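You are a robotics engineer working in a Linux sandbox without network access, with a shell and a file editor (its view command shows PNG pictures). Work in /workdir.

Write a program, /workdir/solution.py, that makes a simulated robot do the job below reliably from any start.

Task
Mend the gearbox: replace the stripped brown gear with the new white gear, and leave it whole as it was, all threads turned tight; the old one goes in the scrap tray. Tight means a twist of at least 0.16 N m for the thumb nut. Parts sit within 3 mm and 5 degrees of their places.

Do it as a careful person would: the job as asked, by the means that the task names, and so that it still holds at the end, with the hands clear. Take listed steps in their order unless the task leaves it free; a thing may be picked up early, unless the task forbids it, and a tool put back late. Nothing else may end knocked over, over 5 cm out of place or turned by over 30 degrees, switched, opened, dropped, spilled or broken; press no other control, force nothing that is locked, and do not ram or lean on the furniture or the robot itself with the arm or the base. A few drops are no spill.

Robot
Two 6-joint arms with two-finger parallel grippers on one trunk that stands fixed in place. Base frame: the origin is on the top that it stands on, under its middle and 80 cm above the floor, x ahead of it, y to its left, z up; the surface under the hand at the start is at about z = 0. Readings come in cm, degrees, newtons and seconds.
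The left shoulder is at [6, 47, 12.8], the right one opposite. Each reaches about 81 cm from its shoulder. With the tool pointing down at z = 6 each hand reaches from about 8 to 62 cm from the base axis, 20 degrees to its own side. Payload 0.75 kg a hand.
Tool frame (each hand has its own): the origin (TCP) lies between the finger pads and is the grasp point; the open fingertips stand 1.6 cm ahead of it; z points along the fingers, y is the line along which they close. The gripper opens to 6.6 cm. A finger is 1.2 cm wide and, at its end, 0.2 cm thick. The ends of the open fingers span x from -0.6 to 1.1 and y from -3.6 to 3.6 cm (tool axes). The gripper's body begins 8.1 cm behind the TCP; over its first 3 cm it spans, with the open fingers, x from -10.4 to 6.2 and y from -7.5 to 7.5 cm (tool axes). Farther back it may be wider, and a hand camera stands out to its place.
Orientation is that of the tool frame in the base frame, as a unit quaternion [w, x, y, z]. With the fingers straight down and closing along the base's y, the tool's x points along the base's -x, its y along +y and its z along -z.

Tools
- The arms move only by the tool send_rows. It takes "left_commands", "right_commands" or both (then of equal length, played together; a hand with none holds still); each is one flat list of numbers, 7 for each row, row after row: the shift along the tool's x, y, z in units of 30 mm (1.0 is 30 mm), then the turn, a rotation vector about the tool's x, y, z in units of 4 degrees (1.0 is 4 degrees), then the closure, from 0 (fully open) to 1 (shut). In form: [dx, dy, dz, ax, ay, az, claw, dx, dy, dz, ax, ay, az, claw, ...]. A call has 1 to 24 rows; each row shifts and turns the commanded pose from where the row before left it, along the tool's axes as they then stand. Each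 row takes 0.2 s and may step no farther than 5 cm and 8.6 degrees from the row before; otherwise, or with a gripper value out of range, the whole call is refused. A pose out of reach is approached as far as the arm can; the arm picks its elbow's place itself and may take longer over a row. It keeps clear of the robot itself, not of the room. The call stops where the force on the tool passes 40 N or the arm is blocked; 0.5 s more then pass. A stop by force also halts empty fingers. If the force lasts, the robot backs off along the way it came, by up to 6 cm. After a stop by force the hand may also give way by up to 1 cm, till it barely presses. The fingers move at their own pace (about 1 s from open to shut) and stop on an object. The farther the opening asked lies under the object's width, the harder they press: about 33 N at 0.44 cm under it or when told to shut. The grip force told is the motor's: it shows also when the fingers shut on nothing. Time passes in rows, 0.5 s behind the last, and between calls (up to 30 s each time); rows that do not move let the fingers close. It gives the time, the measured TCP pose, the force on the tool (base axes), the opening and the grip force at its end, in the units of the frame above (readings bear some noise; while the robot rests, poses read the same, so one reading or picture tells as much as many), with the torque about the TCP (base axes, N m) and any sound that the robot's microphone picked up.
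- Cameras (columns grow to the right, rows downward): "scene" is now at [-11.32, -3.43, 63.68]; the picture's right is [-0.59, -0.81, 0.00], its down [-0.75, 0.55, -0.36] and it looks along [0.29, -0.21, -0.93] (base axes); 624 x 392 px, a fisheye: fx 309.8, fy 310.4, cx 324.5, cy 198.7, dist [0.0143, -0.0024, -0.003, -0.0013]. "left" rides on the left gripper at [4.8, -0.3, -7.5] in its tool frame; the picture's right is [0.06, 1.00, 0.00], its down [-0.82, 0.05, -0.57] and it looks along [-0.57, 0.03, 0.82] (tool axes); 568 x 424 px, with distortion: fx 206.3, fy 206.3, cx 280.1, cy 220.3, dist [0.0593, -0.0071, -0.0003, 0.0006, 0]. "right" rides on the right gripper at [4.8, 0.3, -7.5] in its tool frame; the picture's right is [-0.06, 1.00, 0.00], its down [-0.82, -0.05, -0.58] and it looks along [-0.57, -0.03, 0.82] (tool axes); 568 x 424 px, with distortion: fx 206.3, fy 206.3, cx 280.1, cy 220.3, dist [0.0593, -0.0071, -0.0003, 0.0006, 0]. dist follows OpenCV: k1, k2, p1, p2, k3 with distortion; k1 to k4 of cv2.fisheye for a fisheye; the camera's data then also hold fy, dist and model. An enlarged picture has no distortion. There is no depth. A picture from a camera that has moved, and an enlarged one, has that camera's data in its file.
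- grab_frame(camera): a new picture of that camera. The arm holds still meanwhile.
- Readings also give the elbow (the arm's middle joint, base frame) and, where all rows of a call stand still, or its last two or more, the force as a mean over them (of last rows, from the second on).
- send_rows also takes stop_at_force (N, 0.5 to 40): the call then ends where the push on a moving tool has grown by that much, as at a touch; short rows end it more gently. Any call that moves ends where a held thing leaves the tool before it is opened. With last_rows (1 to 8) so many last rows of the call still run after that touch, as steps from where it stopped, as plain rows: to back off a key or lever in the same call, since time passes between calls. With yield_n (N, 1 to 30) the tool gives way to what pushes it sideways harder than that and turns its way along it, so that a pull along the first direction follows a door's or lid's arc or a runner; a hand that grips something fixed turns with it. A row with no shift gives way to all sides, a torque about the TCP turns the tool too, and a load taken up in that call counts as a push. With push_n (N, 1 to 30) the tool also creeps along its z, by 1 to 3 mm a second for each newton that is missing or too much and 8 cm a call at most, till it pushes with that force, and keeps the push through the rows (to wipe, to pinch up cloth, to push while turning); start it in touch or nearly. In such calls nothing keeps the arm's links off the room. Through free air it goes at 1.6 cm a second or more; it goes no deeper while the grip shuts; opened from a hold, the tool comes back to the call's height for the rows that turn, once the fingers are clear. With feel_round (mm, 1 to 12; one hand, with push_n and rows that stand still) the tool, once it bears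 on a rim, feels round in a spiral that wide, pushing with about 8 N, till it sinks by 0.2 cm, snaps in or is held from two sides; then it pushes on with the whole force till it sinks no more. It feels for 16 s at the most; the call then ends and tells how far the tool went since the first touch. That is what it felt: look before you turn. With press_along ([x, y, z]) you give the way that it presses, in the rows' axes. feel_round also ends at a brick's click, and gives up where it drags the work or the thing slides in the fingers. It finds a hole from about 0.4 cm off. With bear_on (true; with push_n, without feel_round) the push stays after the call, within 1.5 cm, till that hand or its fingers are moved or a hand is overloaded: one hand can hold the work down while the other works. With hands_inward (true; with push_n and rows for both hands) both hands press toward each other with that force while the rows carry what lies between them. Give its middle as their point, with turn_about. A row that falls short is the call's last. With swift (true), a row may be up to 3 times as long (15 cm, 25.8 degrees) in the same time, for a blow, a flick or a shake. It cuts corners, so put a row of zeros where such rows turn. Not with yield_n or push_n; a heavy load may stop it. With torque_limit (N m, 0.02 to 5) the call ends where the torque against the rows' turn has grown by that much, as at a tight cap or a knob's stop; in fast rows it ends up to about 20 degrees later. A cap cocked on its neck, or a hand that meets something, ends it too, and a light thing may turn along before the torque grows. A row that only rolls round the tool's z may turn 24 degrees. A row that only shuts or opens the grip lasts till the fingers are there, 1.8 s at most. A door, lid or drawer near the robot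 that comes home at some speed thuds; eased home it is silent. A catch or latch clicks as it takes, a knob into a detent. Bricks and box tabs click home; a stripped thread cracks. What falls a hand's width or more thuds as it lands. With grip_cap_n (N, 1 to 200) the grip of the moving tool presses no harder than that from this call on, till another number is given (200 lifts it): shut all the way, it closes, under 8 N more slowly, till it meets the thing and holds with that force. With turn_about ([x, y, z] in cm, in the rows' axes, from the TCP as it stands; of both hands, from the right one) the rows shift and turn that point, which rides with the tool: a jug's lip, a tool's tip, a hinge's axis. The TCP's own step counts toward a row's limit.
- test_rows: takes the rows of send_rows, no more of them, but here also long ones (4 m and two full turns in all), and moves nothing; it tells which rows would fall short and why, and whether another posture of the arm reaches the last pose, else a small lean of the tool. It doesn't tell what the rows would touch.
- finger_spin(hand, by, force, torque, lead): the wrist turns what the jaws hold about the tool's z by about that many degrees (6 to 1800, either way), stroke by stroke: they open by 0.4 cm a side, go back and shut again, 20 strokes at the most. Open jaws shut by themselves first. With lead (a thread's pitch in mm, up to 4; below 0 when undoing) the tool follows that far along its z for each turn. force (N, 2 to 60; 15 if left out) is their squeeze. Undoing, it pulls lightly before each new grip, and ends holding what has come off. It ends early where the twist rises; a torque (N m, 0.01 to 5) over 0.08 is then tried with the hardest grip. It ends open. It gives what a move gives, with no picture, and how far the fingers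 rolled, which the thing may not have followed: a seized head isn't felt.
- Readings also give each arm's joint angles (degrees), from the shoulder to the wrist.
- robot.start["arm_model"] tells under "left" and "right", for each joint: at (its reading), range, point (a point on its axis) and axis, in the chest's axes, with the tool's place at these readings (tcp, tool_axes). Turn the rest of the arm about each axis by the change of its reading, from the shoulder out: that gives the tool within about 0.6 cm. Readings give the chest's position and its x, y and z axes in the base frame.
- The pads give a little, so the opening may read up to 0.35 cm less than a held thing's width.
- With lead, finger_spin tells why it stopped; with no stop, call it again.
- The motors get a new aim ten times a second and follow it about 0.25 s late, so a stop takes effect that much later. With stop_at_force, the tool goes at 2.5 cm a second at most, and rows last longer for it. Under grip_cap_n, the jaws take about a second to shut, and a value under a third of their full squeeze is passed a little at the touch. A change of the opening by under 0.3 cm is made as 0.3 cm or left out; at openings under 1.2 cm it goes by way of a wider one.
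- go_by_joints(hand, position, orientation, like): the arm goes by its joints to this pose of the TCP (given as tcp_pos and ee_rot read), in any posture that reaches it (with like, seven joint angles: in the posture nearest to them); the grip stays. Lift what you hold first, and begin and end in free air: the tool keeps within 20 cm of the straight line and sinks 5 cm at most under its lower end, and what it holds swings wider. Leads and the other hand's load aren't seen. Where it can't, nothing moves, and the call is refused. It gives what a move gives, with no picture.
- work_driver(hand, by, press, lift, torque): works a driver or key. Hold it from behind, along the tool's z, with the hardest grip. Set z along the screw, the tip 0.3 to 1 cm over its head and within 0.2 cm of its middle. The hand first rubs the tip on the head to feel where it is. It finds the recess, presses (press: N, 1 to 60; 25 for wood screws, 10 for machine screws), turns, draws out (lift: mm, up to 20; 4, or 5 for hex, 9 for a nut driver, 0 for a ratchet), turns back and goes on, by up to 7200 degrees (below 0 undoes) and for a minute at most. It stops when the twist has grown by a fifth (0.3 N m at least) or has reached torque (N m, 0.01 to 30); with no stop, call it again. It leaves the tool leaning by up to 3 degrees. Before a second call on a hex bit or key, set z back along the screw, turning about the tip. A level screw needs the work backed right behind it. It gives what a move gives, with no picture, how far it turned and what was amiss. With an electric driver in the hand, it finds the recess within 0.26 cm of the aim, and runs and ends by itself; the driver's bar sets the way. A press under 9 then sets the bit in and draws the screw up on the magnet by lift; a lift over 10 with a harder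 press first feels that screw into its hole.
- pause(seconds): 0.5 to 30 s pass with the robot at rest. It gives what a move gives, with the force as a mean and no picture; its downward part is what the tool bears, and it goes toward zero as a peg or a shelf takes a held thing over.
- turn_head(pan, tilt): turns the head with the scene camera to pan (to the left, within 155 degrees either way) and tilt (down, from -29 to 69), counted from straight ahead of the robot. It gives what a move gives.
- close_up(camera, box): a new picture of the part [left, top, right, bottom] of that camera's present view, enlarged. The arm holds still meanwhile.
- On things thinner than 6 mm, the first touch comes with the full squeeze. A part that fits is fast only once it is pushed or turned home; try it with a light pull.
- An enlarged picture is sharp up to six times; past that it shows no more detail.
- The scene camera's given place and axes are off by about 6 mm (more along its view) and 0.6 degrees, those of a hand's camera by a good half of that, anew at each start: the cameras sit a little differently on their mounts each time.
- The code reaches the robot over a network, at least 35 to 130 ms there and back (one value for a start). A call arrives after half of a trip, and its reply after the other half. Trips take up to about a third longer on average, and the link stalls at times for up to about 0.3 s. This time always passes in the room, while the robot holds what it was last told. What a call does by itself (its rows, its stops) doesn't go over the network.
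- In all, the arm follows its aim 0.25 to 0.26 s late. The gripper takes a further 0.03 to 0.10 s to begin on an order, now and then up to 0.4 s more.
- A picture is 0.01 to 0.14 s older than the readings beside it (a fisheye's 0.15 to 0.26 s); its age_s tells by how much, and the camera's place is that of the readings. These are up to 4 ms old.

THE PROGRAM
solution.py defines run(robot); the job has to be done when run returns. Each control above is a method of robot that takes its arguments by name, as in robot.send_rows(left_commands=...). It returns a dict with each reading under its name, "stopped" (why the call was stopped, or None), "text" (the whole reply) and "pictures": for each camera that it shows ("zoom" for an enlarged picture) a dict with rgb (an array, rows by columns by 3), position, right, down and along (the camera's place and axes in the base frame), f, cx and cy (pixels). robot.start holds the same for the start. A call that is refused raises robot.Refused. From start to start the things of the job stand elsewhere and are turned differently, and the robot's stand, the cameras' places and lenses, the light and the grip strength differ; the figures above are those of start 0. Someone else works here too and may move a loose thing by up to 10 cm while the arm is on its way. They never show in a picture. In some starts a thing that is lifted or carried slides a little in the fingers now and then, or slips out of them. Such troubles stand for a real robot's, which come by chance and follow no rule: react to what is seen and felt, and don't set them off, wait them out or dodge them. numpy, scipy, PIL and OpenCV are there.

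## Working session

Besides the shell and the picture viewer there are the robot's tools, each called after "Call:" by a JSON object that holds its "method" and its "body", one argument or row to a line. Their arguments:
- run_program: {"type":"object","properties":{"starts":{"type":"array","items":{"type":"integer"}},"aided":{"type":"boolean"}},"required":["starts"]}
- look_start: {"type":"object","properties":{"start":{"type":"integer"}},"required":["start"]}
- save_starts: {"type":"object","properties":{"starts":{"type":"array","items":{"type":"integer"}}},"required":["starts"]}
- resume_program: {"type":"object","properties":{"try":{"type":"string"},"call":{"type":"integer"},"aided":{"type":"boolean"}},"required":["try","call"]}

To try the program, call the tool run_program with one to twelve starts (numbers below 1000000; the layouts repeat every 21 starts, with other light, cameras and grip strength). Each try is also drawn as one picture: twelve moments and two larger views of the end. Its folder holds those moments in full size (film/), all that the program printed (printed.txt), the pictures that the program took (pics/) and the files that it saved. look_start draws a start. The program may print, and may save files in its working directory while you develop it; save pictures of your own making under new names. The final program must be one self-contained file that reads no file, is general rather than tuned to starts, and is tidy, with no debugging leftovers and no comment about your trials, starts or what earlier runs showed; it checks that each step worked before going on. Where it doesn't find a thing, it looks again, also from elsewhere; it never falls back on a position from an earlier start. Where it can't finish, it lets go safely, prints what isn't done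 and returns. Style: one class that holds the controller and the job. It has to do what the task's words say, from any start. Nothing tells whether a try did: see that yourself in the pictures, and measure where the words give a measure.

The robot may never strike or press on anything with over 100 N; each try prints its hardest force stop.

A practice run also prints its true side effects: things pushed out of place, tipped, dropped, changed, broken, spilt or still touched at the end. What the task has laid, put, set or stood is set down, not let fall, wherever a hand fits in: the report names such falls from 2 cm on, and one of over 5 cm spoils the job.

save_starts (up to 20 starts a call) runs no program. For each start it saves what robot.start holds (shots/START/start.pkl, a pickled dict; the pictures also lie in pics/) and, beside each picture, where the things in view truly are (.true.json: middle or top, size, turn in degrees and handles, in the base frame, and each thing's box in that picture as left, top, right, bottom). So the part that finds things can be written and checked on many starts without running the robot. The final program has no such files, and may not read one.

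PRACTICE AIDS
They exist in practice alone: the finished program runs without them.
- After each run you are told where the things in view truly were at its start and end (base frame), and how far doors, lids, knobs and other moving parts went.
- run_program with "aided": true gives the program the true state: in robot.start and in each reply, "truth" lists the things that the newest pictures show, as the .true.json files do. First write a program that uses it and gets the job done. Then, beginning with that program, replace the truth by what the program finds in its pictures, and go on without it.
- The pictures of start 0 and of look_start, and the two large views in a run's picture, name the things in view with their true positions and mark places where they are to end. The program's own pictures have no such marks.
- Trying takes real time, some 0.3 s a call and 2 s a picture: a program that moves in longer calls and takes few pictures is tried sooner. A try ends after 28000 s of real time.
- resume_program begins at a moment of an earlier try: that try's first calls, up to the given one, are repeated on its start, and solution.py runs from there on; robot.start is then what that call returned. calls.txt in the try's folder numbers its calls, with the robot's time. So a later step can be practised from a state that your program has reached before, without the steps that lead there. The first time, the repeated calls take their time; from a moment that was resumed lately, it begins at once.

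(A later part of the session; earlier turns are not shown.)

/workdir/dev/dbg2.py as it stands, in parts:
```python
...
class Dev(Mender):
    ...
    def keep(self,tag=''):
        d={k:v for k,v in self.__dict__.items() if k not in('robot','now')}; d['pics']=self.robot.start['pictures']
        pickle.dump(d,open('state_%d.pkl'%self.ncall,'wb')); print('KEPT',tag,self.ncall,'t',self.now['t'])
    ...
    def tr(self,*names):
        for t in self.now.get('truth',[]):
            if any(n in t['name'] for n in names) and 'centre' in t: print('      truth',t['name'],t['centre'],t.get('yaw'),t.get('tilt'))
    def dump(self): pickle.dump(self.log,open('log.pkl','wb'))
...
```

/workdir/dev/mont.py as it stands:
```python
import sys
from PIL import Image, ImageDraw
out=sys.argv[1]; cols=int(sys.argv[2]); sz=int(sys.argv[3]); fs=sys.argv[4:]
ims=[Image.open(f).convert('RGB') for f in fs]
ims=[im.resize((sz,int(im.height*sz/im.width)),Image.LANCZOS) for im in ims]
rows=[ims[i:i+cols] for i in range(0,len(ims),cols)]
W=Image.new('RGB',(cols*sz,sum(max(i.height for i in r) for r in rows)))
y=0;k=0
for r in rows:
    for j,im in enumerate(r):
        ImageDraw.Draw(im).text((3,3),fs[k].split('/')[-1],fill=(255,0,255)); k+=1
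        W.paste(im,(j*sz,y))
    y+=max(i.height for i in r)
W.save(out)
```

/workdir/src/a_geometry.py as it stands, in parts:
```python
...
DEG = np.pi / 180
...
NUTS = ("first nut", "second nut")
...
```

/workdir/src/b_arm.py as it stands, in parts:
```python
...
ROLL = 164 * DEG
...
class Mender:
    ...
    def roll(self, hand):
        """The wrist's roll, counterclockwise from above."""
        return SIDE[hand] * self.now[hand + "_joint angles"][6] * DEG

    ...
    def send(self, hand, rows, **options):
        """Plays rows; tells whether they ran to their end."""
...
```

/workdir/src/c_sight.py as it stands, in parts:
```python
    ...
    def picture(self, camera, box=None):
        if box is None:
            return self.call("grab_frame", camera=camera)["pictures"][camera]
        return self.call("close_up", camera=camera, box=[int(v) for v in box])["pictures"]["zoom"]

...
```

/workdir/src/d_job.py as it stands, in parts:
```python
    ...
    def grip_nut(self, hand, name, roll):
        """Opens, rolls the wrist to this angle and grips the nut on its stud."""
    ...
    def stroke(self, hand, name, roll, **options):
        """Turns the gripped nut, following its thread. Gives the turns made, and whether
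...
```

```bash
cd /workdir && cat src/d_job.py && cat dev/dbg2.py dev/e11.py mk.sh
```

```text
    # ------------------------------------------------------------ handling

    def engage(self, *poses):
        """Readies the hand that best reaches these poses, with the other out of its way."""
        def strain(hand):
            reach = max(self.bearing(hand, pose)[0] for pose in poses)
            return reach - 8 * (hand not in self.parked and reach < 49)
        hand = min(SIDE, key=strain)
        for other in SIDE:
            if other != hand:
                self.park(other)
        if hand not in self.calibrated:
            self.calibrate(hand)
        return hand

    def calibrate(self, hand):
        """Finds the camera's true place on the hand from the fingers, seen over bare bench."""
        self.grip(hand, 6.6)
        for x, y, yaw in ((20, 28, 0), (20, 16, -60), (8, 20, -90)):
            spot = self.free_spot((0, 6), upright(x, y * SIDE[hand]), [hand])
            self.travel(hand, spot @ pointing_down(0, 0, 6, yaw * DEG * SIDE[hand]) @ upright(2))
            tips = carry(inv(self.pose[hand + " camera"]), [[2.5, 4.6, 1.6], [2.5, -4.6, 1.6], [-1, 0, -1.5]])
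            if all(self.measure(hand, self.picture(hand, box), "fingers", 0.85)
                   for box in (None, self.box_round(hand, tips))):
                self.calibrated.add(hand)
                return
        raise RuntimeError(f"the {hand} fingers aren't seen clearly")

    def along_gearbox(self, hand, x, height):
        """The gripping pose over the gearbox's middle line that rolls the wrist least."""
        options = [gripping(self.pose["gearbox"] @ upright(x), height, yaw) for yaw in (0, np.pi)]
        return min(options, key=lambda pose: abs(self.roll_at(hand, pose)))

    def inspect(self, hand, x):
        """Measures the gearbox from over the place x, first as a whole if it is ill known."""
        self.grip(hand, OPEN)
        slope = self.view(hand, "gearbox")[1]
        if (slope @ self.spread @ slope.T).diagonal()[:2].max() > 0.5 ** 2:
            self.travel(hand, self.along_gearbox(hand, x / 3, 14))
            self.see(hand, "gearbox")
        self.travel(hand, self.along_gearbox(hand, x, 10))
        self.see(hand, "gearbox")

    def clasp(self, hand, name):
        if not 1.9 < self.grip(hand, 0) < 2.6:
            raise RuntimeError(f"the fingers missed the {name}")

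    def take(self, hand, name):
        """Notes that the shut fingers hold the part, which they have centred."""
        pose, tool = self.where(name), self.tool(hand)
        turn = wrap(yaw_of(tool) - yaw_of(pose))
        held = inv(tool) @ pose @ upright(yaw=turn - wrap(turn, THINGS[name]["period"]))
        held[1, 3] = 0
        self.pose[name], self.place[name], self.rise[name] = held, hand, 0.0
        self.doubt(name, [0.1, 0.04, 0.08], [0.5, 0.7, 1.5])

    def lift_off(self, name):
        """Draws the bar or the brown gear straight up off its pins."""
        x, z = THINGS[name]["seat"]
        hand = self.engage(self.where(name))
        self.inspect(hand, x)
        if name == "brown gear":
            self.read_mesh(hand)
        goal = self.along_gearbox(hand, x, z + THINGS[name]["hold"])
        self.settle(hand, upright(z=1.5) @ goal, 0.15)
        self.settle(hand, goal, 0.1, 4)
        self.clasp(hand, name)
        self.take(hand, name)
        if self.ease(hand, upright(z=CLEAR - z) @ goal, 0.3) > 1:
            self.go(hand, goal, pace=0.3)
            self.place[name] = "gearbox"
            raise RuntimeError(f"the {name} doesn't come off")
        return hand

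    def read_mesh(self, hand):
        """Notes how the brown gear's teeth stand, for the white gear to go in the same way."""
        pic, view = self.picture(hand), self.view(hand, "gearbox")[0] @ upright(AXLES[1], 0, 2.3)
        turns = np.arange(-7.5, 7.5, 0.5) * DEG
        _, score, turn = search([(pic, view)], GEAR_FACE, (-0.1, -0.1, 0.1, 0.1), turns, 20)
        self.mesh = turn.flat[score.argmax()]

    def pick_up(self, hand, name, ways=None):
        """Takes a part from the bench; ways are the hand's turns against it to choose from."""
        hold = THINGS[name]["hold"]
        ways = ways or np.arange(24) * 15 * DEG
        goal = self.easiest(hand, [gripping(self.pose[name], hold, way) for way in ways], name)
        yaw = yaw_of(goal)

        def over(height):
            way = yaw - yaw_of(self.pose[name])
            return gripping(self.pose[name], hold + height, way - wrap(way, np.pi) * (name == "bar"))

        self.grip(hand, OPEN)
        self.travel(hand, over(8))
        self.see(hand, name)
        self.go(hand, over(2.5), pace=1.5)
        self.see(hand, name)
        self.settle(hand, over(1.2), 0.15, 4)
        self.settle(hand, over(0), 0.1, 4)
        self.clasp(hand, name)
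        self.take(hand, name)

    def carrying(self, hand, pose, height=0.0):
        """The tool's pose that holds its part this high over the pose."""
        return upright(z=height) @ pose @ inv(self.pose[self.held(hand)])

    def set_down(self, hand, spot, place="table"):
        """Lowers the held part onto a spot of the bench or of the tray, and lets go."""
        name = self.held(hand)
        ways = (0, np.pi) if name == "bar" else np.arange(24) * 15 * DEG
        goal = self.easiest(hand, [self.carrying(hand, spot @ upright(yaw=way)) for way in ways], "tray" * (place == "tray"))
        spot = goal @ self.pose[name]
        self.travel(hand, upright(z=3) @ goal)
        self.see(hand, name)
        if self.ease(hand, self.carrying(hand, spot, 0.6), 0.4) > 0.5 or self.ease(hand, self.carrying(hand, spot)) > 0.45:
            raise RuntimeError(f"the {name} meets something on its way down")
        self.leave(name, place)
        self.grip(hand, OPEN)
        self.go(hand, upright(z=3) @ self.tool(hand), pace=1)
        self.see(hand, name)

    def put_aside(self, hand, hands=None):
        name = self.held(hand)
        self.set_down(hand, self.free_spot(THINGS[name]["span"], self.where(name), hands or [hand]))

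    def fetch(self, name, target, ways=lambda hand: None):
        """Gets a part into a hand that reaches the target, by way of the bench's middle if need be."""
        hand = self.place[name]
        if hand not in SIDE:
            both = any(max(self.bearing(hand, pose)[0] for pose in (self.pose[name], target)) < REACH for hand in SIDE)
            hand = self.engage(self.pose[name], *[target] * both)
            self.pick_up(hand, name, ways(hand))
        if self.bearing(hand, target)[0] > REACH + 0.5:
            self.put_aside(hand, SIDE)
            hand = self.engage(target)
            self.pick_up(hand, name, ways(hand))
        return hand

    def thread_on(self, hand, name, top):
        """Lowers the held part over its pins, whose ends stand at the height top."""
        def seat(height):
            pose = self.pose["gearbox"] @ self.seat(name)
            way = yaw_of(self.along_gearbox(hand, pose[0, 3] * 0 + THINGS[name]["seat"][0], 0)) - yaw_of(pose)
            pose = pose @ upright(yaw=(way - wrap(way, THINGS[name]["period"])) * (name != "bar"))
            return self.carrying(hand, pose, height - pose[2, 3])

        self.travel(hand, seat(CLEAR) @ upright(*THINGS[name]["aside"]))
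        self.see(hand, "gearbox")
        self.go(hand, seat(CLEAR), seat(top + 0.6), pace=1)
        self.see(hand, name)
        self.settle(hand, seat(top + 0.25), 0.04, 10)
        if self.ease(hand, seat(top - 0.5), 0.12) > 0.3:
            raise RuntimeError(f"the {name} doesn't go over its pins")
        return seat

    def release(self, hand, name):
        self.place[name] = "gearbox"
        self.grip(hand, OPEN)

    # ------------------------------------------------------------ nuts

    def wind(self, hand, name, roll, climb=0.0, pace=21 * DEG, **options):
        """Rolls the wrist to this angle round a nut's axis, climbing meanwhile."""
        axis, path = self.where(name), [self.joints(hand)]
        yaw, turn = yaw_of(inv(axis) @ self.tool(hand)), roll - self.roll(hand)
        n = int(abs(turn) / pace) + 1
        for t in np.arange(1, n + 1) / n:
            path.append(self.inverse(hand, gripping(axis, NUT["hold"] + t * climb, yaw + t * turn), path[-1]))
        return self.follow(hand, path[1:], swift=True, **options)

    def grip_nut(self, hand, name, roll):
        """Opens, rolls the wrist to this angle and grips the nut on its stud."""
        axis = self.where(name)
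        self.grip(hand, OPEN)
        self.settle(hand, gripping(axis, NUT["hold"], yaw_of(inv(axis) @ self.tool(hand))), 0.3, 3)
        self.wind(hand, name, roll)
        self.settle(hand, gripping(axis, NUT["hold"], yaw_of(inv(axis) @ self.tool(hand))), 0.1, 4)
        self.clasp(hand, name)

    def stroke(self, hand, name, roll, **options):
        """Turns the gripped nut, following its thread. Gives the turns made, and whether
        the stroke ran to its end."""
        start, free = self.roll(hand), THREAD_TOP - THINGS[name]["seat"][1]

        def rise_at(roll):
            return np.clip(self.rise[name] + PITCH * (roll - start) / (2 * np.pi), 0, free)

        through = self.wind(hand, name, roll, rise_at(roll) - self.rise[name], **options)
        self.rise[name] = rise_at(self.roll(hand))
        return abs(self.roll(hand) - start) / (2 * np.pi), through

    def unscrew(self, name):
        hand = self.engage(self.where(name))
        self.inspect(hand, THINGS[name]["seat"][0])
        for _ in range(12):
            self.grip_nut(hand, name, -ROLL)
            self.stroke(hand, name, ROLL)
            if self.where(name)[2, 3] > THREAD_TOP - 0.02:
                self.clasp(hand, name)
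                if self.ease(hand, upright(z=1.2) @ self.tool(hand), 0.2) < 0.5:
                    self.take(hand, name)
                    return hand
        raise RuntimeError(f"the {name} doesn't come off")

    # ------------------------------------------------------------ the job

    def take_off(self, name):
        if self.place[name] == "gearbox":
            self.put_aside(self.unscrew(name) if name in NUTS else self.lift_off(name))

    def scrap(self, name):
        if self.place[name] == "gearbox":
            self.lift_off(name)
        if self.place[name] != "tray":
            hand = self.fetch(name, self.pose["tray"])
            over = [self.carrying(hand, self.pose["tray"] @ upright(yaw=k * np.pi / 2), CLEAR + 3) for k in range(4)]
            self.travel(hand, self.easiest(hand, over, "tray") @ upright(-3))
            self.see(hand, "tray")
            self.set_down(hand, self.pose["tray"] @ upright(z=0.4), "tray")

    def fit_gear(self, name):
        hand = self.fetch(name, self.pose["gearbox"] @ self.seat(name))
        seat = self.thread_on(hand, name, AXLE_TOP)
        self.ease(hand, seat(TEETH_TOP + 0.4), 0.3)
        if self.ease(hand, seat(2.25), 0.12) > 0.3:
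            raise RuntimeError("the teeth don't mesh")
        self.release(hand, name)

    def fit_bar(self, name):
        target = self.pose["gearbox"]

        def ways(hand):
            return [min((0, np.pi), key=lambda way: max(abs(self.roll_at(hand, pose @ upright(yaw=way)))
                                                        for pose in (self.pose[name], target)))]

        hand = self.fetch(name, target, ways)
        seat = self.thread_on(hand, name, STUD_TOP)
        if self.ease(hand, seat(4.85), 0.15) > 0.3:
            raise RuntimeError("the bar doesn't go home")
        self.release(hand, name)

    def fit_nut(self, name):
        hand = self.fetch(name, self.pose["gearbox"] @ self.seat(name))
        self.thread_on(hand, name, STUD_TOP)
        self.rise[name] = THREAD_TOP - THINGS[name]["seat"][1]
        self.release(hand, name)
        return hand

    def prepare(self, _):
        for hand in SIDE:
            self.withdraw(hand)
        self.survey()

import pickle, os, traceback
np.set_printoptions(precision=2, suppress=True, linewidth=200)
class Dev(Mender):
    log=[]; chatty=False
    def __init__(self,robot,state=None):
        self.ncall=0
        if state:
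            self.robot=robot; self.now=dict(robot.start); d=pickle.load(open('/workdir/runs/'+state,'rb')); robot.start['pictures']=d.pop('pics'); self.__dict__.update(d)
        else: super().__init__(robot)
    def keep(self,tag=''):
        d={k:v for k,v in self.__dict__.items() if k not in('robot','now')}; d['pics']=self.robot.start['pictures']
        pickle.dump(d,open('state_%d.pkl'%self.ncall,'wb')); print('KEPT',tag,self.ncall,'t',self.now['t'])
    def call(self,name,**k):
        r=super().call(name,**k); self.ncall+=1
        self.log.append((name,k,{a:b for a,b in r.items() if a!='pictures'}))
        extra=[l for l in r['text'].split('\n') if not l.startswith(('t:','left','right','chest','head','taken')) and 'times; it has' not in l]
        if r['stopped'] or extra: print('  >>',self.ncall,name,(' | '.join(extra) or r['stopped'])[:150])
        return r
    def measure(self,hand,pic,name,*a):
        d={k:v for k,v in self.__dict__.items() if k not in('robot','clearance')}; d['now']={k:v for k,v in self.now.items() if k!='pictures'}
        pickle.dump((d,hand,pic,name),open('m_%03d.pkl'%self.ncall,'wb'))
        return super().measure(hand,pic,name,*a)
    def fitted(self,pic,view,step,edges_seen,expected,name,share):
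        view=view@motion(step); edges=edges_seen(view)
        print('[%d] %-10s n %3d share %.2f surprise %.1f'%(self.ncall,name,len(edges),share,np.sqrt(step@np.linalg.solve(expected,step))),step/np.repeat([1,DEG],3))
        im=np.ascontiguousarray(pic['rgb'][...,::-1]); im=cv2.resize(im,None,fx=1.5,fy=1.5,interpolation=cv2.INTER_CUBIC)
        for u in (project(pic,carry(view,edges[:,:3]))+.5)*1.5-.5: cv2.circle(im,(int(u[0]*16),int(u[1]*16)),18,(255,0,255),-1,cv2.LINE_AA,4)
        cv2.imwrite('fit_%03d_%s.jpg'%(self.ncall,name.replace(' ','_')),im)
    def ease(self,hand,goal,*a):
        n=self.ncall; r=super().ease(hand,goal,*a); m=self.tool(hand)[:3,3]-goal[:3,3]
        print('[%d] ease'%self.ncall,self.held(hand),'to z %.2f'%goal[2,3],'left',m,'calls',self.ncall-n,'F',self.now[hand+'_force']); return r
    def settle(self,hand,goal,within=.05,tries=8):
        n=self.ncall; super().settle(hand,goal,within,tries); m=self.tool(hand)[:3,3]-goal[:3,3]
        if within<.06 or self.chatty: print('[%d] settle'%self.ncall,m,'yaw %.2f'%(wrap(yaw_of(self.tool(hand))-yaw_of(goal))/DEG),'calls',self.ncall-n)
    def tr(self,*names):
        for t in self.now.get('truth',[]):
            if any(n in t['name'] for n in names) and 'centre' in t: print('      truth',t['name'],t['centre'],t.get('yaw'),t.get('tilt'))
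    def dump(self): pickle.dump(self.log,open('log.pkl','wb'))
    def do(self,f,name):
        print('=====',f,name); r=getattr(self,f)(name); self.keep(f); return r

def run(robot):
    s=Dev(robot)
    try:
        s.do('prepare',None)
        for n in (*NUTS,'bar'): s.do('take_off',n)
        s.do('scrap','brown gear'); print('mesh',s.mesh/DEG)
        s.do('fit_gear','white gear'); s.tr('gear','wheel','pinion')
        s.do('fit_bar','bar'); s.tr('bar')
        s.do('fit_nut',NUTS[0]); s.tr('nut')
    except Exception: traceback.print_exc(file=__import__('sys').stdout); s.keep('failed')
    finally: s.dump()
#!/bin/sh
cd /workdir; cat src/a_geometry.py src/b_arm.py src/c_sight.py src/d_job.py dev/dbg2.py dev/$1.py > solution.py; python3 -m py_compile solution.py
```

```bash
cd /workdir && ls runs | tail -8; for s in 7 12 0; do echo "--- $s"; cat runs/014_start$s/printed.txt | cut -c1-170 | tail -45; done
```

```text
010_start0
011_start0
012_start7
013_start7
014_start0
014_start12
014_start7
014_start9
--- 7
===== prepare None
gearbox at [13.2 12. ], match 0.65
tray at [ 15.2 -19.6], match 0.64
white gear at [ 2.8 15.5], match 0.78
KEPT prepare 6 t 6.6
===== take_off first nut
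[10] fingers    n  66 share 1.00 surprise 2.5 [-0.08  0.15  0.72  0.05  0.03 -0.13]
[11] fingers    n  66 share 1.00 surprise 1.5 [-0.01  0.    0.03 -0.09 -0.04 -0.16]
[15] gearbox    n 358 share 0.97 surprise 1.6 [ 0.11 -1.78 -0.12 -1.24  1.33  1.69]
[17] gearbox    n 392 share 0.96 surprise 0.6 [ 0.04  0.03  0.01  0.   -0.04 -0.14]
[59] ease None to z 9.36 left [-0.01  0.19 -0.13] calls 1 F [-1.4, -0.4, -3.0]
[63] first nut  n  48 share 0.04 surprise 0.8 [-0.08  0.01 -0.02 -0.03 -0.12 -0.  ]
[64] first nut  n  49 share 0.67 surprise 3.0 [ 0.21  0.01  0.9  -0.59 -2.22 -0.02]
[65] ease first nut to z 2.62 left [-0.03 -0.12  0.03] calls 1 F [0.3, -1.4, 2.0]
[66] ease first nut to z 2.02 left [-0.01  0.03  0.02] calls 1 F [-0.4, 0.0, 2.2]
[69] first nut  n  65 share 0.89 surprise 0.6 [-0.2   0.    0.05 -0.01 -0.09  0.  ]
KEPT take_off 69 t 114.0
===== take_off second nut
[73] gearbox    n 182 share 0.96 surprise 0.7 [-0.09  0.19 -0.06 -0.13  0.1   0.15]
[122] ease None to z 9.36 left [-0.02  0.13 -0.16] calls 1 F [0.1, 0.5, -3.3]
[125] second nut n  49 share 0.04 surprise 1.2 [-0.1  -0.03 -0.04  0.09 -0.16  0.  ]
[126] second nut n  49 share 0.41 surprise 2.4 [ 0.26  0.03  0.69 -1.13 -2.49 -0.04]
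Traceback (most recent call last):
  File "solution.py", line 1086, in run
    for n in (*NUTS,'bar'): s.do('take_off',n)
                            ~~~~^^^^^^^^^^^^^^
  File "solution.py", line 1080, in do
    print('=====',f,name); r=getattr(self,f)(name); self.keep(f); return r
                             ~~~~~~~~~~~~~~~^^^^^^
  File "solution.py", line 996, in take_off
    self.put_aside(self.unscrew(name) if name in NUTS else self.lift_off(name))
    ~~~~~~~~~~~~~~^^^^^^^^^^^^^^^^^^^^^^^^^^^^^^^^^^^^^^^^^^^^^^^^^^^^^^^^^^^^^
  File "solution.py", line 911, in put_aside
    self.set_down(hand, self.free_spot(THINGS[name]["span"], self.where(name), hands or [hand]))
    ~~~~~~~~~~~~~^^^^^^^^^^^^^^^^^^^^^^^^^^^^^^^^^^^^^^^^^^^^^^^^^^^^^^^^^^^^^^^^^^^^^^^^^^^^^^^
  File "solution.py", line 901, in set_down
    self.see(hand, name)
    ~~~~~~~~^^^^^^^^^^^^
  File "solution.py", line 678, in see
    raise RuntimeError(f"the {name} isn't seen where it should be")
RuntimeError: the second nut isn't seen where it should be
KEPT failed 126 t 211.9
--- 12
===== prepare None
gearbox at [22.8 21.6], match 0.59
tray at [ 15.2 -13.6], match 0.76
white gear at [22.9  2.4], match 0.70
KEPT prepare 7 t 9.0
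===== take_off first nut
[11] fingers    n  66 share 1.00 surprise 2.2 [-0.19 -0.18  0.6   0.01  0.01  0.05]
[12] fingers    n  66 share 1.00 surprise 1.3 [-0.01  0.01  0.02 -0.01 -0.04  0.02]
[16] gearbox    n 430 share 0.97 surprise 1.5 [ 0.82  0.19 -0.08  1.16  0.02  2.86]
[18] gearbox    n 393 share 0.97 surprise 0.7 [ 0.02  0.08  0.01 -0.06 -0.09  0.07]
[56] ease None to z 9.39 left [-0.03  0.02 -0.04] calls 1 F [0.3, 0.2, -3.0]
[60] first nut  n  48 share 0.06 surprise 1.2 [-0.12  0.   -0.04 -0.01 -0.18 -0.  ]
[61] first nut  n  50 share 0.26 surprise 2.1 [ 0.45  0.02  0.48 -0.26 -0.5  -0.  ]
Traceback (most recent call last):
  File "solution.py", line 1086, in run
    for n in (*NUTS,'bar'): s.do('take_off',n)
                            ~~~~^^^^^^^^^^^^^^
  File "solution.py", line 1080, in do
    print('=====',f,name); r=getattr(self,f)(name); self.keep(f); return r
                             ~~~~~~~~~~~~~~~^^^^^^
  File "solution.py", line 996, in take_off
    self.put_aside(self.unscrew(name) if name in NUTS else self.lift_off(name))
    ~~~~~~~~~~~~~~^^^^^^^^^^^^^^^^^^^^^^^^^^^^^^^^^^^^^^^^^^^^^^^^^^^^^^^^^^^^^
  File "solution.py", line 911, in put_aside
    self.set_down(hand, self.free_spot(THINGS[name]["span"], self.where(name), hands or [hand]))
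    ~~~~~~~~~~~~~^^^^^^^^^^^^^^^^^^^^^^^^^^^^^^^^^^^^^^^^^^^^^^^^^^^^^^^^^^^^^^^^^^^^^^^^^^^^^^^
  File "solution.py", line 901, in set_down
    self.see(hand, name)
    ~~~~~~~~^^^^^^^^^^^^
  File "solution.py", line 678, in see
    raise RuntimeError(f"the {name} isn't seen where it should be")
RuntimeError: the first nut isn't seen where it should be
KEPT failed 61 t 107.7
--- 0
[186] white gear n 152 share 0.98 surprise 1.1 [-0.7  -0.13 -0.11 -0.7   0.18  2.75]
[188] white gear n 144 share 0.97 surprise 1.0 [-0.07  0.06  0.   -0.26 -0.26 -0.04]
[197] white gear n  99 share 0.53 surprise 0.9 [ 0.    0.02 -0.05 -0.08  0.45 -0.06]
[198] white gear n  99 share 0.57 surprise 0.4 [-0.01  0.03 -0.09  0.01  1.18 -0.01]
[199] ease white gear to z 3.53 left [ 0.14  0.12 -0.  ] calls 1 F [-0.6, -0.4, 2.0]
[200] ease white gear to z 2.93 left [ 0.09 -0.06 -0.03] calls 1 F [-0.2, 0.2, 0.4]
[203] white gear n 144 share 0.97 surprise 0.3 [-0.05 -0.03 -0.06  0.02  0.04 -0.08]
[208] white gear n 151 share 1.00 surprise 3.1 [-0.78 -1.66 -0.11 -0.12 -0.03  1.59]
[210] white gear n 143 share 0.96 surprise 1.3 [-0.1   0.05  0.14  0.16  0.05  0.06]
[216] gearbox    n  81 share 0.85 surprise 2.8 [ 0.2   1.   -0.1   0.2  -0.17 -1.37]
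[218] white gear n  95 share 0.95 surprise 1.0 [-0.04 -0.01 -0.08 -0.13  0.13 -0.05]
[228] settle [-0.15 -0.   -0.07] yaw -0.01 calls 10
[229] ease white gear to z 7.72 left [ 0.03 -0.01  0.03] calls 1 F [0.0, 2.4, 1.5]
[230] ease white gear to z 6.45 left [ 0.02 -0.01  0.09] calls 1 F [0.8, 0.1, 2.3]
  >> 231 send_rows stopped in row 14 (right hand): the force on the tool changed by as much as was asked; the commanded pose now lies on the row's line, as far along as 
[231] ease white gear to z 4.97 left [ 0.01 -0.01  0.13] calls 1 F [1.2, -0.4, 0.3]
KEPT fit_gear 232 t 341.9
      truth gearbox base [19.4, -9.4, 3.4] -101.0 0
      truth brass pinion [20.5, -4.1, 3.5] -101.0 0
      truth white gear [19.7, -7.8, 3.5] 26.0 0
      truth black output wheel [18.7, -13.1, 3.5] -101.0 0
      truth stripped brown gear [0.2, -21.5, 1.6] -75.0 0
===== fit_bar bar
[236] bar        n 161 share 1.00 surprise 0.5 [ 0.09  0.1  -0.02  0.02 -0.04 -0.28]
[238] bar        n 148 share 0.00 surprise 0.0 [-0. -0. -0.  0.  0.  0.]
[239] bar        n 150 share 0.03 surprise 2.2 [ 0.1   0.51  0.01 -0.03  0.03 -3.14]
Traceback (most recent call last):
  File "solution.py", line 1089, in run
    s.do('fit_bar','bar'); s.tr('bar')
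    ~~~~^^^^^^^^^^^^^^^^^
  File "solution.py", line 1080, in do
    print('=====',f,name); r=getattr(self,f)(name); self.keep(f); return r
                             ~~~~~~~~~~~~~~~^^^^^^
  File "solution.py", line 1023, in fit_bar
    hand = self.fetch(name, target, ways)
  File "solution.py", line 919, in fetch
    self.pick_up(hand, name, ways(hand))
    ~~~~~~~~~~~~^^^^^^^^^^^^^^^^^^^^^^^^
  File "solution.py", line 884, in pick_up
    self.see(hand, name)
    ~~~~~~~~^^^^^^^^^^^^
  File "solution.py", line 678, in see
    raise RuntimeError(f"the {name} isn't seen where it should be")
RuntimeError: the bar isn't seen where it should be
KEPT failed 239 t 347.7
```

```bash
cd /workdir && python3 dev/mont.py /tmp/m1.jpg 4 480 runs/014_start7/fit_063* runs/014_start7/fit_064* runs/014_start12/fit_060* runs/014_start12/fit_061* runs/014_start0/fit_236* runs/014_start0/fit_238* runs/014_start0/fit_239* runs/014_start9/fit_06*; ls runs/014_start9/ | head -80; grep -n "nut" runs/014_start9/printed.txt | cut -c1-150
```

```text
calls.txt
film
film.png
fit_012_fingers.jpg
fit_013_fingers.jpg
fit_017_gearbox.jpg
fit_019_gearbox.jpg
fit_061_first_nut.jpg
fit_062_first_nut.jpg
fit_067_first_nut.jpg
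fit_071_gearbox.jpg
fit_111_second_nut.jpg
fit_112_second_nut.jpg
fit_117_second_nut.jpg
fit_121_gearbox.jpg
fit_129_bar.jpg
fit_134_bar.jpg
fit_138_gearbox.jpg
fit_145_tray.jpg
fit_148_brown_gear.jpg
fit_153_brown_gear.jpg
fit_159_fingers.jpg
fit_160_fingers.jpg
fit_164_white_gear.jpg
fit_166_white_gear.jpg
fit_178_white_gear.jpg
fit_183_white_gear.jpg
fit_188_white_gear.jpg
fit_190_white_gear.jpg
fit_197_gearbox.jpg
fit_199_white_gear.jpg
fit_213_bar.jpg
fit_215_bar.jpg
fit_221_gearbox.jpg
fit_223_bar.jpg
fit_235_first_nut.jpg
fit_237_first_nut.jpg
fit_243_gearbox.jpg
fit_245_first_nut.jpg
log.pkl
m_012.pkl
m_013.pkl
m_017.pkl
m_019.pkl
m_061.pkl
m_062.pkl
m_067.pkl
m_071.pkl
m_111.pkl
m_112.pkl
m_117.pkl
m_121.pkl
m_129.pkl
m_134.pkl
m_138.pkl
m_145.pkl
m_148.pkl
m_153.pkl
m_159.pkl
m_160.pkl
m_164.pkl
m_166.pkl
m_178.pkl
m_183.pkl
m_188.pkl
m_190.pkl
m_197.pkl
m_199.pkl
m_213.pkl
m_215.pkl
m_221.pkl
m_223.pkl
m_235.pkl
m_237.pkl
m_243.pkl
m_245.pkl
pics
printed.txt
solution.py
state_117.pkl
6:===== take_off first nut
12:[61] first nut  n  48 share 0.06 surprise 0.8 [-0.07  0.   -0.03 -0.   -0.06 -0.  ]
13:[62] first nut  n  48 share 0.82 surprise 3.5 [ 0.14 -0.02  1.09 -0.47 -2.65 -0.02]
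14:[63] ease first nut to z 2.48 left [-0.04 -0.11 -0.08] calls 1 F [-1.5, -3.0, 0.5]
15:[64] ease first nut to z 1.88 left [0.07 0.03 0.02] calls 1 F [-0.8, -2.3, 0.2]
16:[67] first nut  n  65 share 0.95 surprise 0.4 [-0.08  0.01  0.11 -0.01 -0.1  -0.02]
18:===== take_off second nut
21:[111] second nut n  49 share 0.04 surprise 1.8 [-0.17  0.   -0.07 -0.01 -0.15 -0.  ]
22:[112] second nut n  50 share 0.59 surprise 3.1 [ 0.12 -0.    0.95  0.26 -2.55  0.01]
23:[113] ease second nut to z 2.60 left [-0.03  0.05 -0.01] calls 1 F [-0.1, 0.9, 1.5]
24:[114] ease second nut to z 2.00 left [-0.01  0.1   0.04] calls 1 F [-0.4, -0.5, 1.8]
25:[117] second nut n  66 share 0.86 surprise 0.3 [-0.16  0.   -0.01  0.01  0.1  -0.03]
81:===== fit_nut first nut
82:[235] first nut  n  64 share 0.81 surprise 0.6 [-0.06 -0.14  0.09 -0.03 -0.03 -0.06]
83:[237] first nut  n  65 share 0.71 surprise 0.5 [ 0.03  0.03  0.05 -0.02 -0.05  0.03]
85:[245] first nut  n  48 share 0.81 surprise 0.5 [-0.02 -0.   -0.04 -0.    0.14 -0.  ]
88:[250] ease first nut to z 8.23 left [-0.01 -0.1   0.14] calls 2 F [0.2, 1.1, 1.8]
89:KEPT fit_nut 251 t 384.2
90:      truth thumb nut [13.2, -14.9, 7.0] -100.0 0
91:      truth thumb nut [24.7, -32.9, 0.7] -142.0 0
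```

View /tmp/m1.jpg

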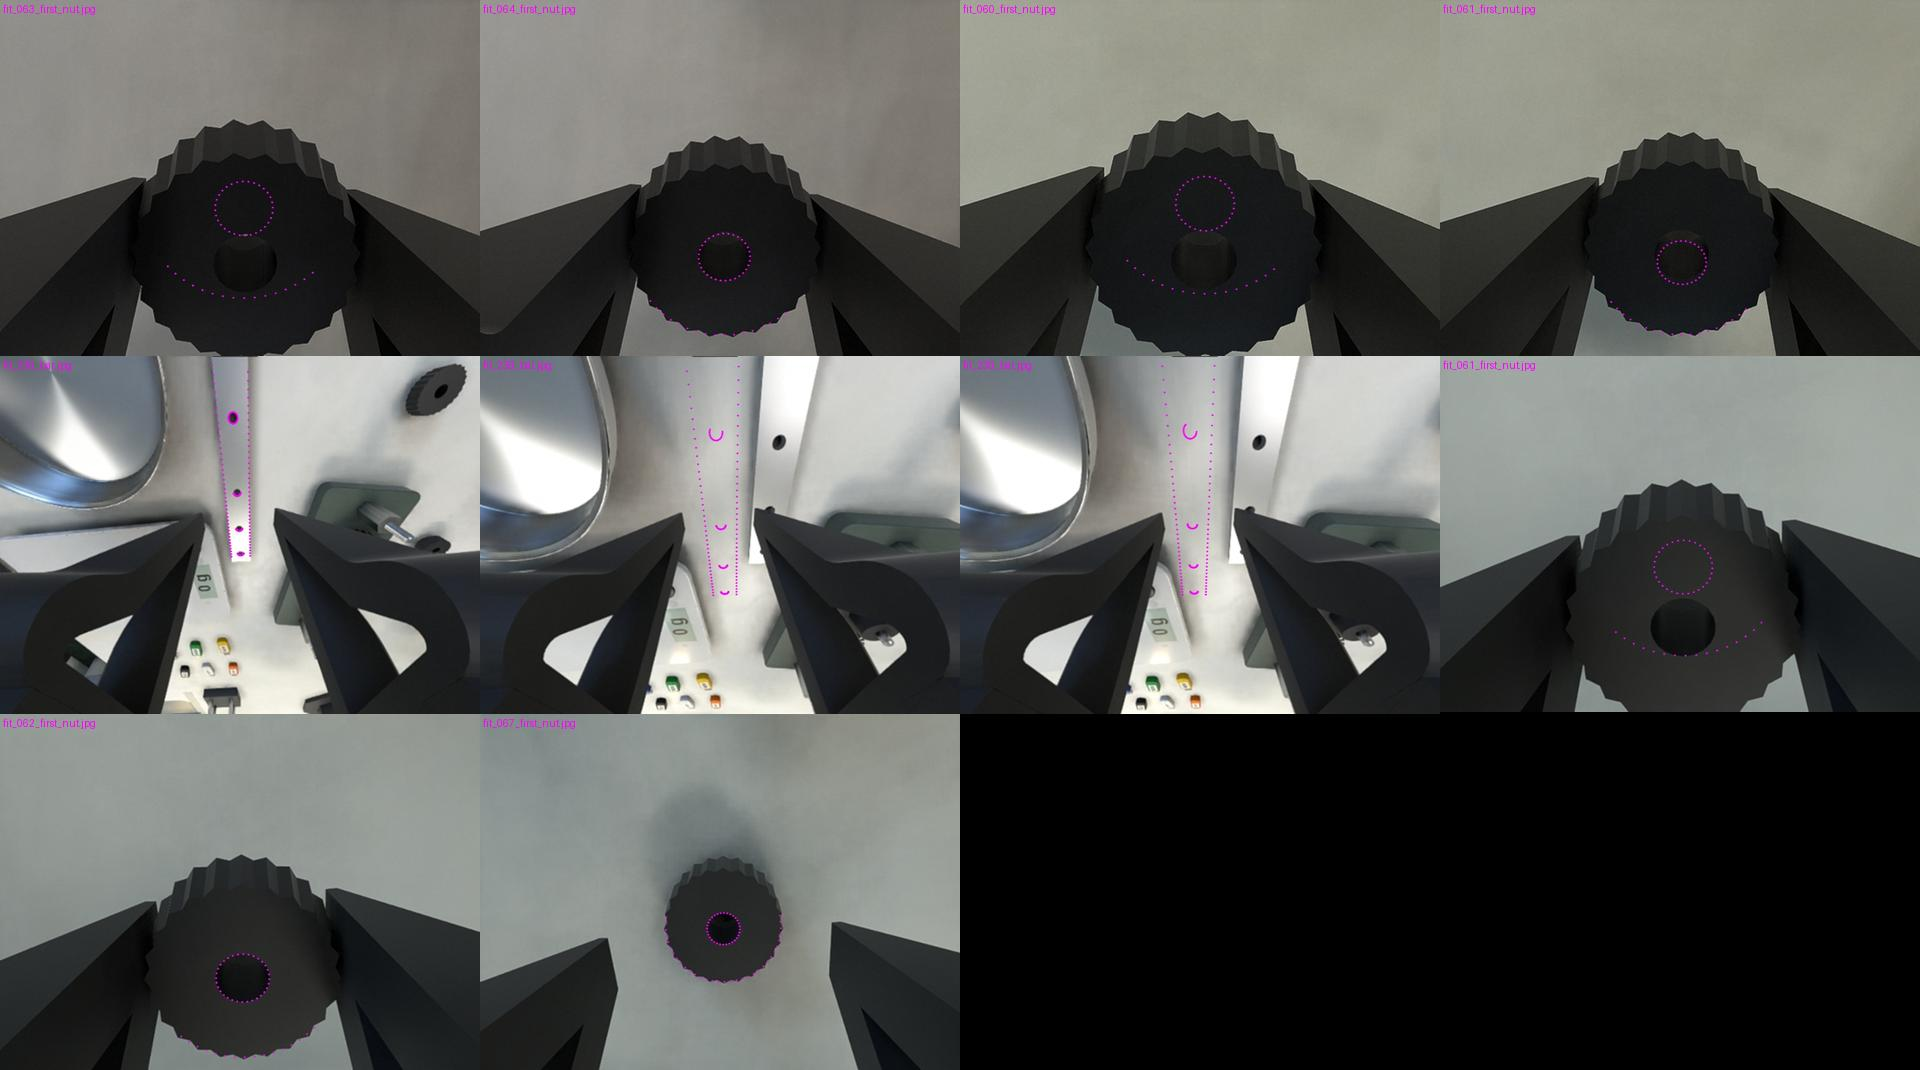

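```bash
cd /workdir && cat > dev/e12.py <<'EOF'

def run(robot):
    s=Dev(robot,'014_start9/state_251.pkl')
    try:
        hand='right'; name=NUTS[0]
        print([t for t in s.now.get('truth',[]) if 'nut' in t['name']])
        s.send(hand,[[0]*6+[s.claw[hand]]])
        for k in range(6):
            s.grip_nut(hand,name,ROLL)
            r=s.stroke(hand,name,-ROLL)
            print(k,r,'rise %.2f'%s.rise[name],'w',s.now[hand+'_grip_width'],'T',s.now[hand+'_wrist_torque'],'F',s.now[hand+'_force'],'t',s.now['t'])
            s.picture(hand); s.tr('nut')
        s.grip_nut(hand,name,ROLL)
        s.keep('six strokes')
        for k in range(60):
            r=s.stroke(hand,name,s.roll(hand)-7*DEG,pace=2*DEG)
            T=s.now[hand+'_wrist_torque']
            print(k,'roll %.1f'%(s.roll(hand)/DEG),'w',s.now[hand+'_grip_width'],'T',T,'F',s.now[hand+'_force'])
            if abs(T[2])>0.3 or s.roll(hand)<-150*DEG: break
        s.picture(hand); s.tr('nut','base')
        print([t for t in s.now.get('truth',[]) if 'nut' in t['name']])
        s.keep('end')
    except Exception: traceback.print_exc(file=__import__('sys').stdout); s.keep('failed')
    finally: s.dump()
EOF
./mk.sh e12; tail -3 runs/014_start9/calls.txt | cut -c1-200
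```

```text
249 381.5 s send_rows
250 383.1 s send_rows
251 384.2 s send_rows
```

Call:
{"method": "resume_program", "body": {
  "try": "014_start9",
  "call": 251,
  "aided": true
}}

```text
start 9: the program ran to its end; ended at 529 s after 95 calls; force stops 0; side effects: gb nut0 is still touched; picture: runs/015_start9/film.png
truly, at the start (base frame, cm): gearbox base middle [14.6, -23.6, 3.4], turned -83.0 degrees; brass pinion middle [13.9, -18.2, 3.5], turned -83.0 degrees; white gear middle [6.5, 13.9, 1.2], turned 80.0 degrees; black output wheel middle [15.0, -27.4, 3.5], turned -83.0 degrees; bearing bar middle [14.6, -23.6, 5.3], turned -83.0 degrees; thumb nut middle [13.5, -14.9, 6.4], turned -83.0 degrees; thumb nut middle [15.7, -32.3, 6.4], turned -83.0 degrees; stripped brown gear middle [14.4, -22.0, 3.5], turned -75.0 degrees; scrap tray top [0.0, -26.0, 0.4], turned -90.0 degrees; spray bottle trigger middle [38.7, -54.1, 22.5], turned to -0.0 degrees (shut 0.0, open 20.0); spray bottle middle [40.0, -57.5, 13.5], turned -70.0 degrees; steel parts dish middle [39.0, -34.0, 2.1], turned -90.0 degrees; dowel pin middle [41.6, 34.1, 2.9], turned -90.0 degrees; dowel pin middle [36.4, 34.1, 2.9], turned -90.0 degrees; dowel pin middle [41.6, 28.9, 2.9], turned -90.0 degrees; pin stand middle [39.0, 31.5, 0.9], turned -90.0 degrees
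truly, at the end (base frame, cm): gearbox base middle [14.4, -23.7, 3.4], turned -82.0 degrees; white gear middle [14.1, -22.1, 3.5], turned 106.0 degrees; black output wheel middle [14.9, -27.4, 3.5], turned -82.0 degrees; bearing bar middle [14.4, -23.7, 5.3], turned -82.0 degrees; thumb nut middle [13.1, -15.0, 6.4], turned 135.0 degrees; thumb nut middle [24.7, -32.9, 0.7], turned -142.0 degrees; stripped brown gear middle [0.0, -26.5, 1.6], turned -59.0 degrees; scrap tray top [0.0, -26.0, 0.4], turned -90.0 degrees; scrap tray middle [0.0, -26.0, 1.3], turned -90.0 degrees; dowel pin middle [36.4, 34.1, 2.9], turned -90.0 degrees; dowel pin middle [36.4, 28.9, 2.9], turned -90.0 degrees; pin stand middle [39.0, 31.5, 0.9], turned -90.0 degrees; dowel pin middle [41.6, 34.1, 2.9], turned -90.0 degrees; dowel pin middle [41.6, 28.9, 2.9], turned -90.0 degrees; usb stick middle [34.5, 4.5, 0.4], turned -87.0 degrees; bench scale middle [42.5, -15.0, 0.9], turned -90.0 degrees
truly, parts that move: spray bottle trigger turns from 0 (shut) to 20 (open) degrees: -0 at the start, -0 to -0 on the way, -0 at the end; index table disc turns from 0 (shut) to 360 (open) degrees: 0 at the start, 0 to 0 on the way, 0 at the end; bench scale tare button slides from 0 (shut) to 2 (open) mm: -0 at the start, -0 to -0 on the way, -0 at the end
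T [0.03, 0.21, 0.08] F [0.1, 7.3, -8.4]
13 roll 66.0 w 2.27 T [0.11, 0.0, 0.08] F [-0.5, 4.9, -6.9]
14 roll 59.5 w 2.27 T [0.13, -0.05, 0.09] F [0.3, 5.6, -8.3]
15 roll 52.4 w 2.27 T [0.14, 0.04, 0.13] F [0.7, 4.4, -6.0]
16 roll 45.8 w 2.27 T [0.2, -0.05, 0.12] F [-0.4, 5.6, -8.9]
17 roll 39.0 w 2.27 T [0.2, 0.05, 0.1] F [0.2, 4.4, -6.9]
18 roll 32.2 w 2.27 T [0.26, 0.05, 0.07] F [0.3, 4.4, -7.2]
19 roll 25.0 w 2.27 T [-0.08, 0.2, 0.05] F [0.9, 7.0, -3.4]
20 roll 18.5 w 2.27 T [-0.03, 0.13, 0.09] F [-1.4, 5.0, -5.0]
21 roll 11.4 w 2.27 T [-0.1, 0.22, 0.06] F [-0.7, 6.7, -2.2]
22 roll 4.7 w 2.27 T [0.0, 0.32, 0.05] F [0.1, 6.8, -3.6]
23 roll -2.2 w 2.27 T [-0.01, 0.24, 0.11] F [-0.5, 6.9, -1.8]
24 roll -8.8 w 2.27 T [0.05, 0.18, 0.05] F [-1.4, 6.2, -2.9]
25 roll -15.3 w 2.27 T [0.06, 0.1, 0.07] F [-2.8, 6.4, -2.7]
26 roll -22.4 w 2.27 T [0.06, 0.1, 0.07] F [-1.9, 4.6, 0.5]
27 roll -28.9 w 2.27 T [0.08, 0.05, 0.08] F [-2.8, 4.0, 0.0]
28 roll -35.5 w 2.27 T [0.01, -0.04, 0.09] F [-3.7, 3.4, -0.5]
29 roll -42.4 w 2.27 T [0.0, -0.15, 0.13] F [-3.7, 5.2, -2.3]
30 roll -49.1 w 2.27 T [-0.04, -0.17, 0.09] F [-4.3, 4.5, -2.8]
31 roll -55.7 w 2.27 T [-0.12, -0.14, 0.12] F [-4.8, 4.6, -3.4]
32 roll -63.2 w 2.27 T [0.03, 0.17, 0.07] F [-4.9, 2.1, 4.8]
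33 roll -69.9 w 2.27 T [0.01, 0.14, 0.03] F [-4.6, 2.2, 4.6]
34 roll -76.6 w 2.27 T [0.02, 0.11, 0.08] F [-4.4, 2.8, 4.3]
35 roll -83.3 w 2.27 T [0.08, 0.08, 0.09] F [-5.2, 1.6, 4.5]
36 roll -90.4 w 2.27 T [0.14, 0.0, 0.1] F [-6.0, 0.0, 4.9]
37 roll -97.1 w 2.27 T [0.07, 0.07, 0.08] F [-5.9, -0.4, 4.1]
38 roll -104.7 w 2.27 T [0.18, 0.17, 0.03] F [-7.1, -2.7, 3.1]
39 roll -111.3 w 2.27 T [0.21, 0.08, 0.04] F [-6.9, -2.0, 5.0]
40 roll -118.3 w 2.27 T [-0.12, 0.29, 0.06] F [-6.9, -0.4, 4.3]
41 roll -125.4 w 2.27 T [0.03, 0.17, 0.12] F [-8.6, -0.4, 1.0]
42 roll -132.3 w 2.27 T [0.22, -0.05, 0.06] F [-8.0, 0.1, 0.0]
43 roll -139.0 w 2.27 T [0.18, -0.09, 0.11] F [-9.3, -1.5, 1.0]
44 roll -145.7 w 2.27 T [0.02, 0.08, 0.1] F [-8.7, -0.8, 0.9]
45 roll -152.7 w 2.27 T [0.06, 0.03, 0.1] F [-8.4, -1.8, 1.2]
      truth gearbox base [14.4, -23.7, 3.4] -82.0 0
      truth thumb nut [13.1, -15.0, 6.4] 135.0 0
      truth thumb nut [24.7, -32.9, 0.7] -142.0 0
[{'name': 'thumb nut', 'centre': [13.1, -15.0, 6.4], 'size': [2.4, 2.4, 1.4], 'yaw': 135.0, 'tilt': 0, 'foot_top_z': [5.7, 7.1]}, {'name': 'thumb nut', 'centre': [24.7, -32.9, 0.7], 'size': [2.4, 2.4, 1.4], 'yaw': -142.0, 'tilt': 0, 'foot_top_z': [0.0, 1.4]}]
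KEPT end 346 t 528.4
```

```bash
cd /workdir && head -48 runs/015_start9/printed.txt | cut -c1-170
```

```text
[{'name': 'thumb nut', 'centre': [13.2, -14.9, 7.0], 'size': [2.4, 2.4, 1.4], 'yaw': -100.0, 'tilt': 0, 'foot_top_z': [6.3, 7.7]}, {'name': 'thumb nut', 'centre': [24.7, 
0 (0.9130555555555556, True) rise 0.51 w 2.24 T [0.01, 0.14, 0.05] F [1.2, 3.7, -1.3] t 392.9
      truth thumb nut [13.2, -14.9, 6.9] -68.0 0
      truth thumb nut [24.7, -32.9, 0.7] -142.0 0
1 (0.9058333333333334, True) rise 0.42 w 2.24 T [0.03, 0.13, 0.03] F [0.5, 3.5, -0.6] t 404.8
      truth thumb nut [13.2, -14.9, 6.8] -35.0 0
      truth thumb nut [24.7, -32.9, 0.7] -142.0 0
2 (0.9086111111111111, True) rise 0.33 w 2.24 T [0.01, 0.28, 0.04] F [1.4, 4.7, -0.3] t 418.3
      truth thumb nut [13.2, -14.9, 6.7] -4.0 0
      truth thumb nut [24.7, -32.9, 0.7] -142.0 0
3 (0.9080555555555556, True) rise 0.24 w 2.24 T [-0.11, 0.05, 0.08] F [0.6, 2.4, 0.2] t 430.2
      truth thumb nut [13.2, -14.9, 6.7] 28.0 0
      truth thumb nut [24.7, -32.9, 0.7] -142.0 0
4 (0.9075000000000001, True) rise 0.15 w 2.27 T [-0.09, 0.19, 0.03] F [1.0, 4.7, 0.7] t 442.8
      truth thumb nut [13.2, -14.9, 6.6] 60.0 0
      truth thumb nut [24.7, -32.9, 0.7] -142.0 0
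5 (0.9088888888888889, True) rise 0.05 w 2.27 T [0.07, 0.28, 0.03] F [1.0, 3.8, 1.0] t 453.0
      truth thumb nut [13.2, -14.9, 6.5] 92.0 0
      truth thumb nut [24.7, -32.9, 0.7] -142.0 0
KEPT six strokes 299 t 461.7
0 roll 156.2 w 2.27 T [-0.01, 0.22, 0.03] F [0.0, 1.9, -1.3]
1 roll 149.0 w 2.27 T [0.05, 0.21, 0.06] F [0.9, 0.3, -1.7]
2 roll 142.6 w 2.27 T [-0.15, -0.03, 0.09] F [0.6, 2.2, -2.3]
3 roll 136.0 w 2.27 T [-0.09, -0.14, 0.08] F [0.3, 2.1, -3.6]
4 roll 128.4 w 2.27 T [-0.07, -0.03, 0.1] F [-0.7, 0.0, -2.5]
5 roll 121.4 w 2.27 T [-0.14, -0.11, 0.08] F [1.2, 1.3, -2.5]
6 roll 114.5 w 2.27 T [-0.21, -0.05, 0.1] F [-0.4, 2.9, -3.5]
7 roll 107.8 w 2.27 T [-0.25, -0.07, 0.11] F [0.0, 3.4, -3.6]
8 roll 100.7 w 2.27 T [-0.26, -0.04, 0.09] F [1.1, 4.5, -2.8]
9 roll 93.7 w 2.27 T [-0.18, -0.01, 0.13] F [1.4, 4.3, -5.8]
10 roll 86.4 w 2.27 T [-0.17, 0.01, 0.11] F [1.8, 5.3, -5.5]
11 roll 79.7 w 2.27 T [0.07, 0.05, 0.07] F [0.5, 4.2, -8.1]
12 roll 72.3 w 2.27 T [0.03, 0.21, 0.08] F [0.1, 7.3, -8.4]
13 roll 66.0 w 2.27 T [0.11, 0.0, 0.08] F [-0.5, 4.9, -6.9]
14 roll 59.5 w 2.27 T [0.13, -0.05, 0.09] F [0.3, 5.6, -8.3]
15 roll 52.4 w 2.27 T [0.14, 0.04, 0.13] F [0.7, 4.4, -6.0]
16 roll 45.8 w 2.27 T [0.2, -0.05, 0.12] F [-0.4, 5.6, -8.9]
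17 roll 39.0 w 2.27 T [0.2, 0.05, 0.1] F [0.2, 4.4, -6.9]
18 roll 32.2 w 2.27 T [0.26, 0.05, 0.07] F [0.3, 4.4, -7.2]
19 roll 25.0 w 2.27 T [-0.08, 0.2, 0.05] F [0.9, 7.0, -3.4]
20 roll 18.5 w 2.27 T [-0.03, 0.13, 0.09] F [-1.4, 5.0, -5.0]
21 roll 11.4 w 2.27 T [-0.1, 0.22, 0.06] F [-0.7, 6.7, -2.2]
22 roll 4.7 w 2.27 T [0.0, 0.32, 0.05] F [0.1, 6.8, -3.6]
23 roll -2.2 w 2.27 T [-0.01, 0.24, 0.11] F [-0.5, 6.9, -1.8]
24 roll -8.8 w 2.27 T [0.05, 0.18, 0.05] F [-1.4, 6.2, -2.9]
25 roll -15.3 w 2.27 T [0.06, 0.1, 0.07] F [-2.8, 6.4, -2.7]
26 roll -22.4 w 2.27 T [0.06, 0.1, 0.07] F [-1.9, 4.6, 0.5]
27 roll -28.9 w 2.27 T [0.08, 0.05, 0.08] F [-2.8, 4.0, 0.0]
```

```bash
cd /workdir && cat > dev/e12.py <<'EOF'

def run(robot):
    s=Dev(robot,'015_start9/state_346.pkl')
    try:
        hand='right'; name=NUTS[0]
        s.send(hand,[[0]*6+[s.claw[hand]]])
        s.grip_nut(hand,name,ROLL)
        s.keep('regripped')
        high=0
        for k in range(70):
            r=s.stroke(hand,name,s.roll(hand)-(6 if not high else 3)*DEG,pace=2*DEG)
            T=s.now[hand+'_wrist_torque']
            if abs(T[2])>0.17 or k%6==0:
                s.picture(hand); y=[t['yaw'] for t in s.now['truth'] if 'nut' in t['name'] and t['centre'][2]>3]
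                print(k,'roll %.1f'%(s.roll(hand)/DEG),'w',s.now[hand+'_grip_width'],'T',T,'F',s.now[hand+'_force'],y)
            if abs(T[2])>0.2: high+=1
            if high>14 or s.roll(hand)<-150*DEG: break
        s.picture(hand); s.tr('nut','base')
        s.keep('end')
    except Exception: traceback.print_exc(file=__import__('sys').stdout); s.keep('failed')
    finally: s.dump()
EOF
./mk.sh e12; tail -3 runs/015_start9/calls.txt | cut -c1-200
```

```text
344 527.0 s send_rows
345 528.4 s send_rows
346 528.5 s grab_frame
```

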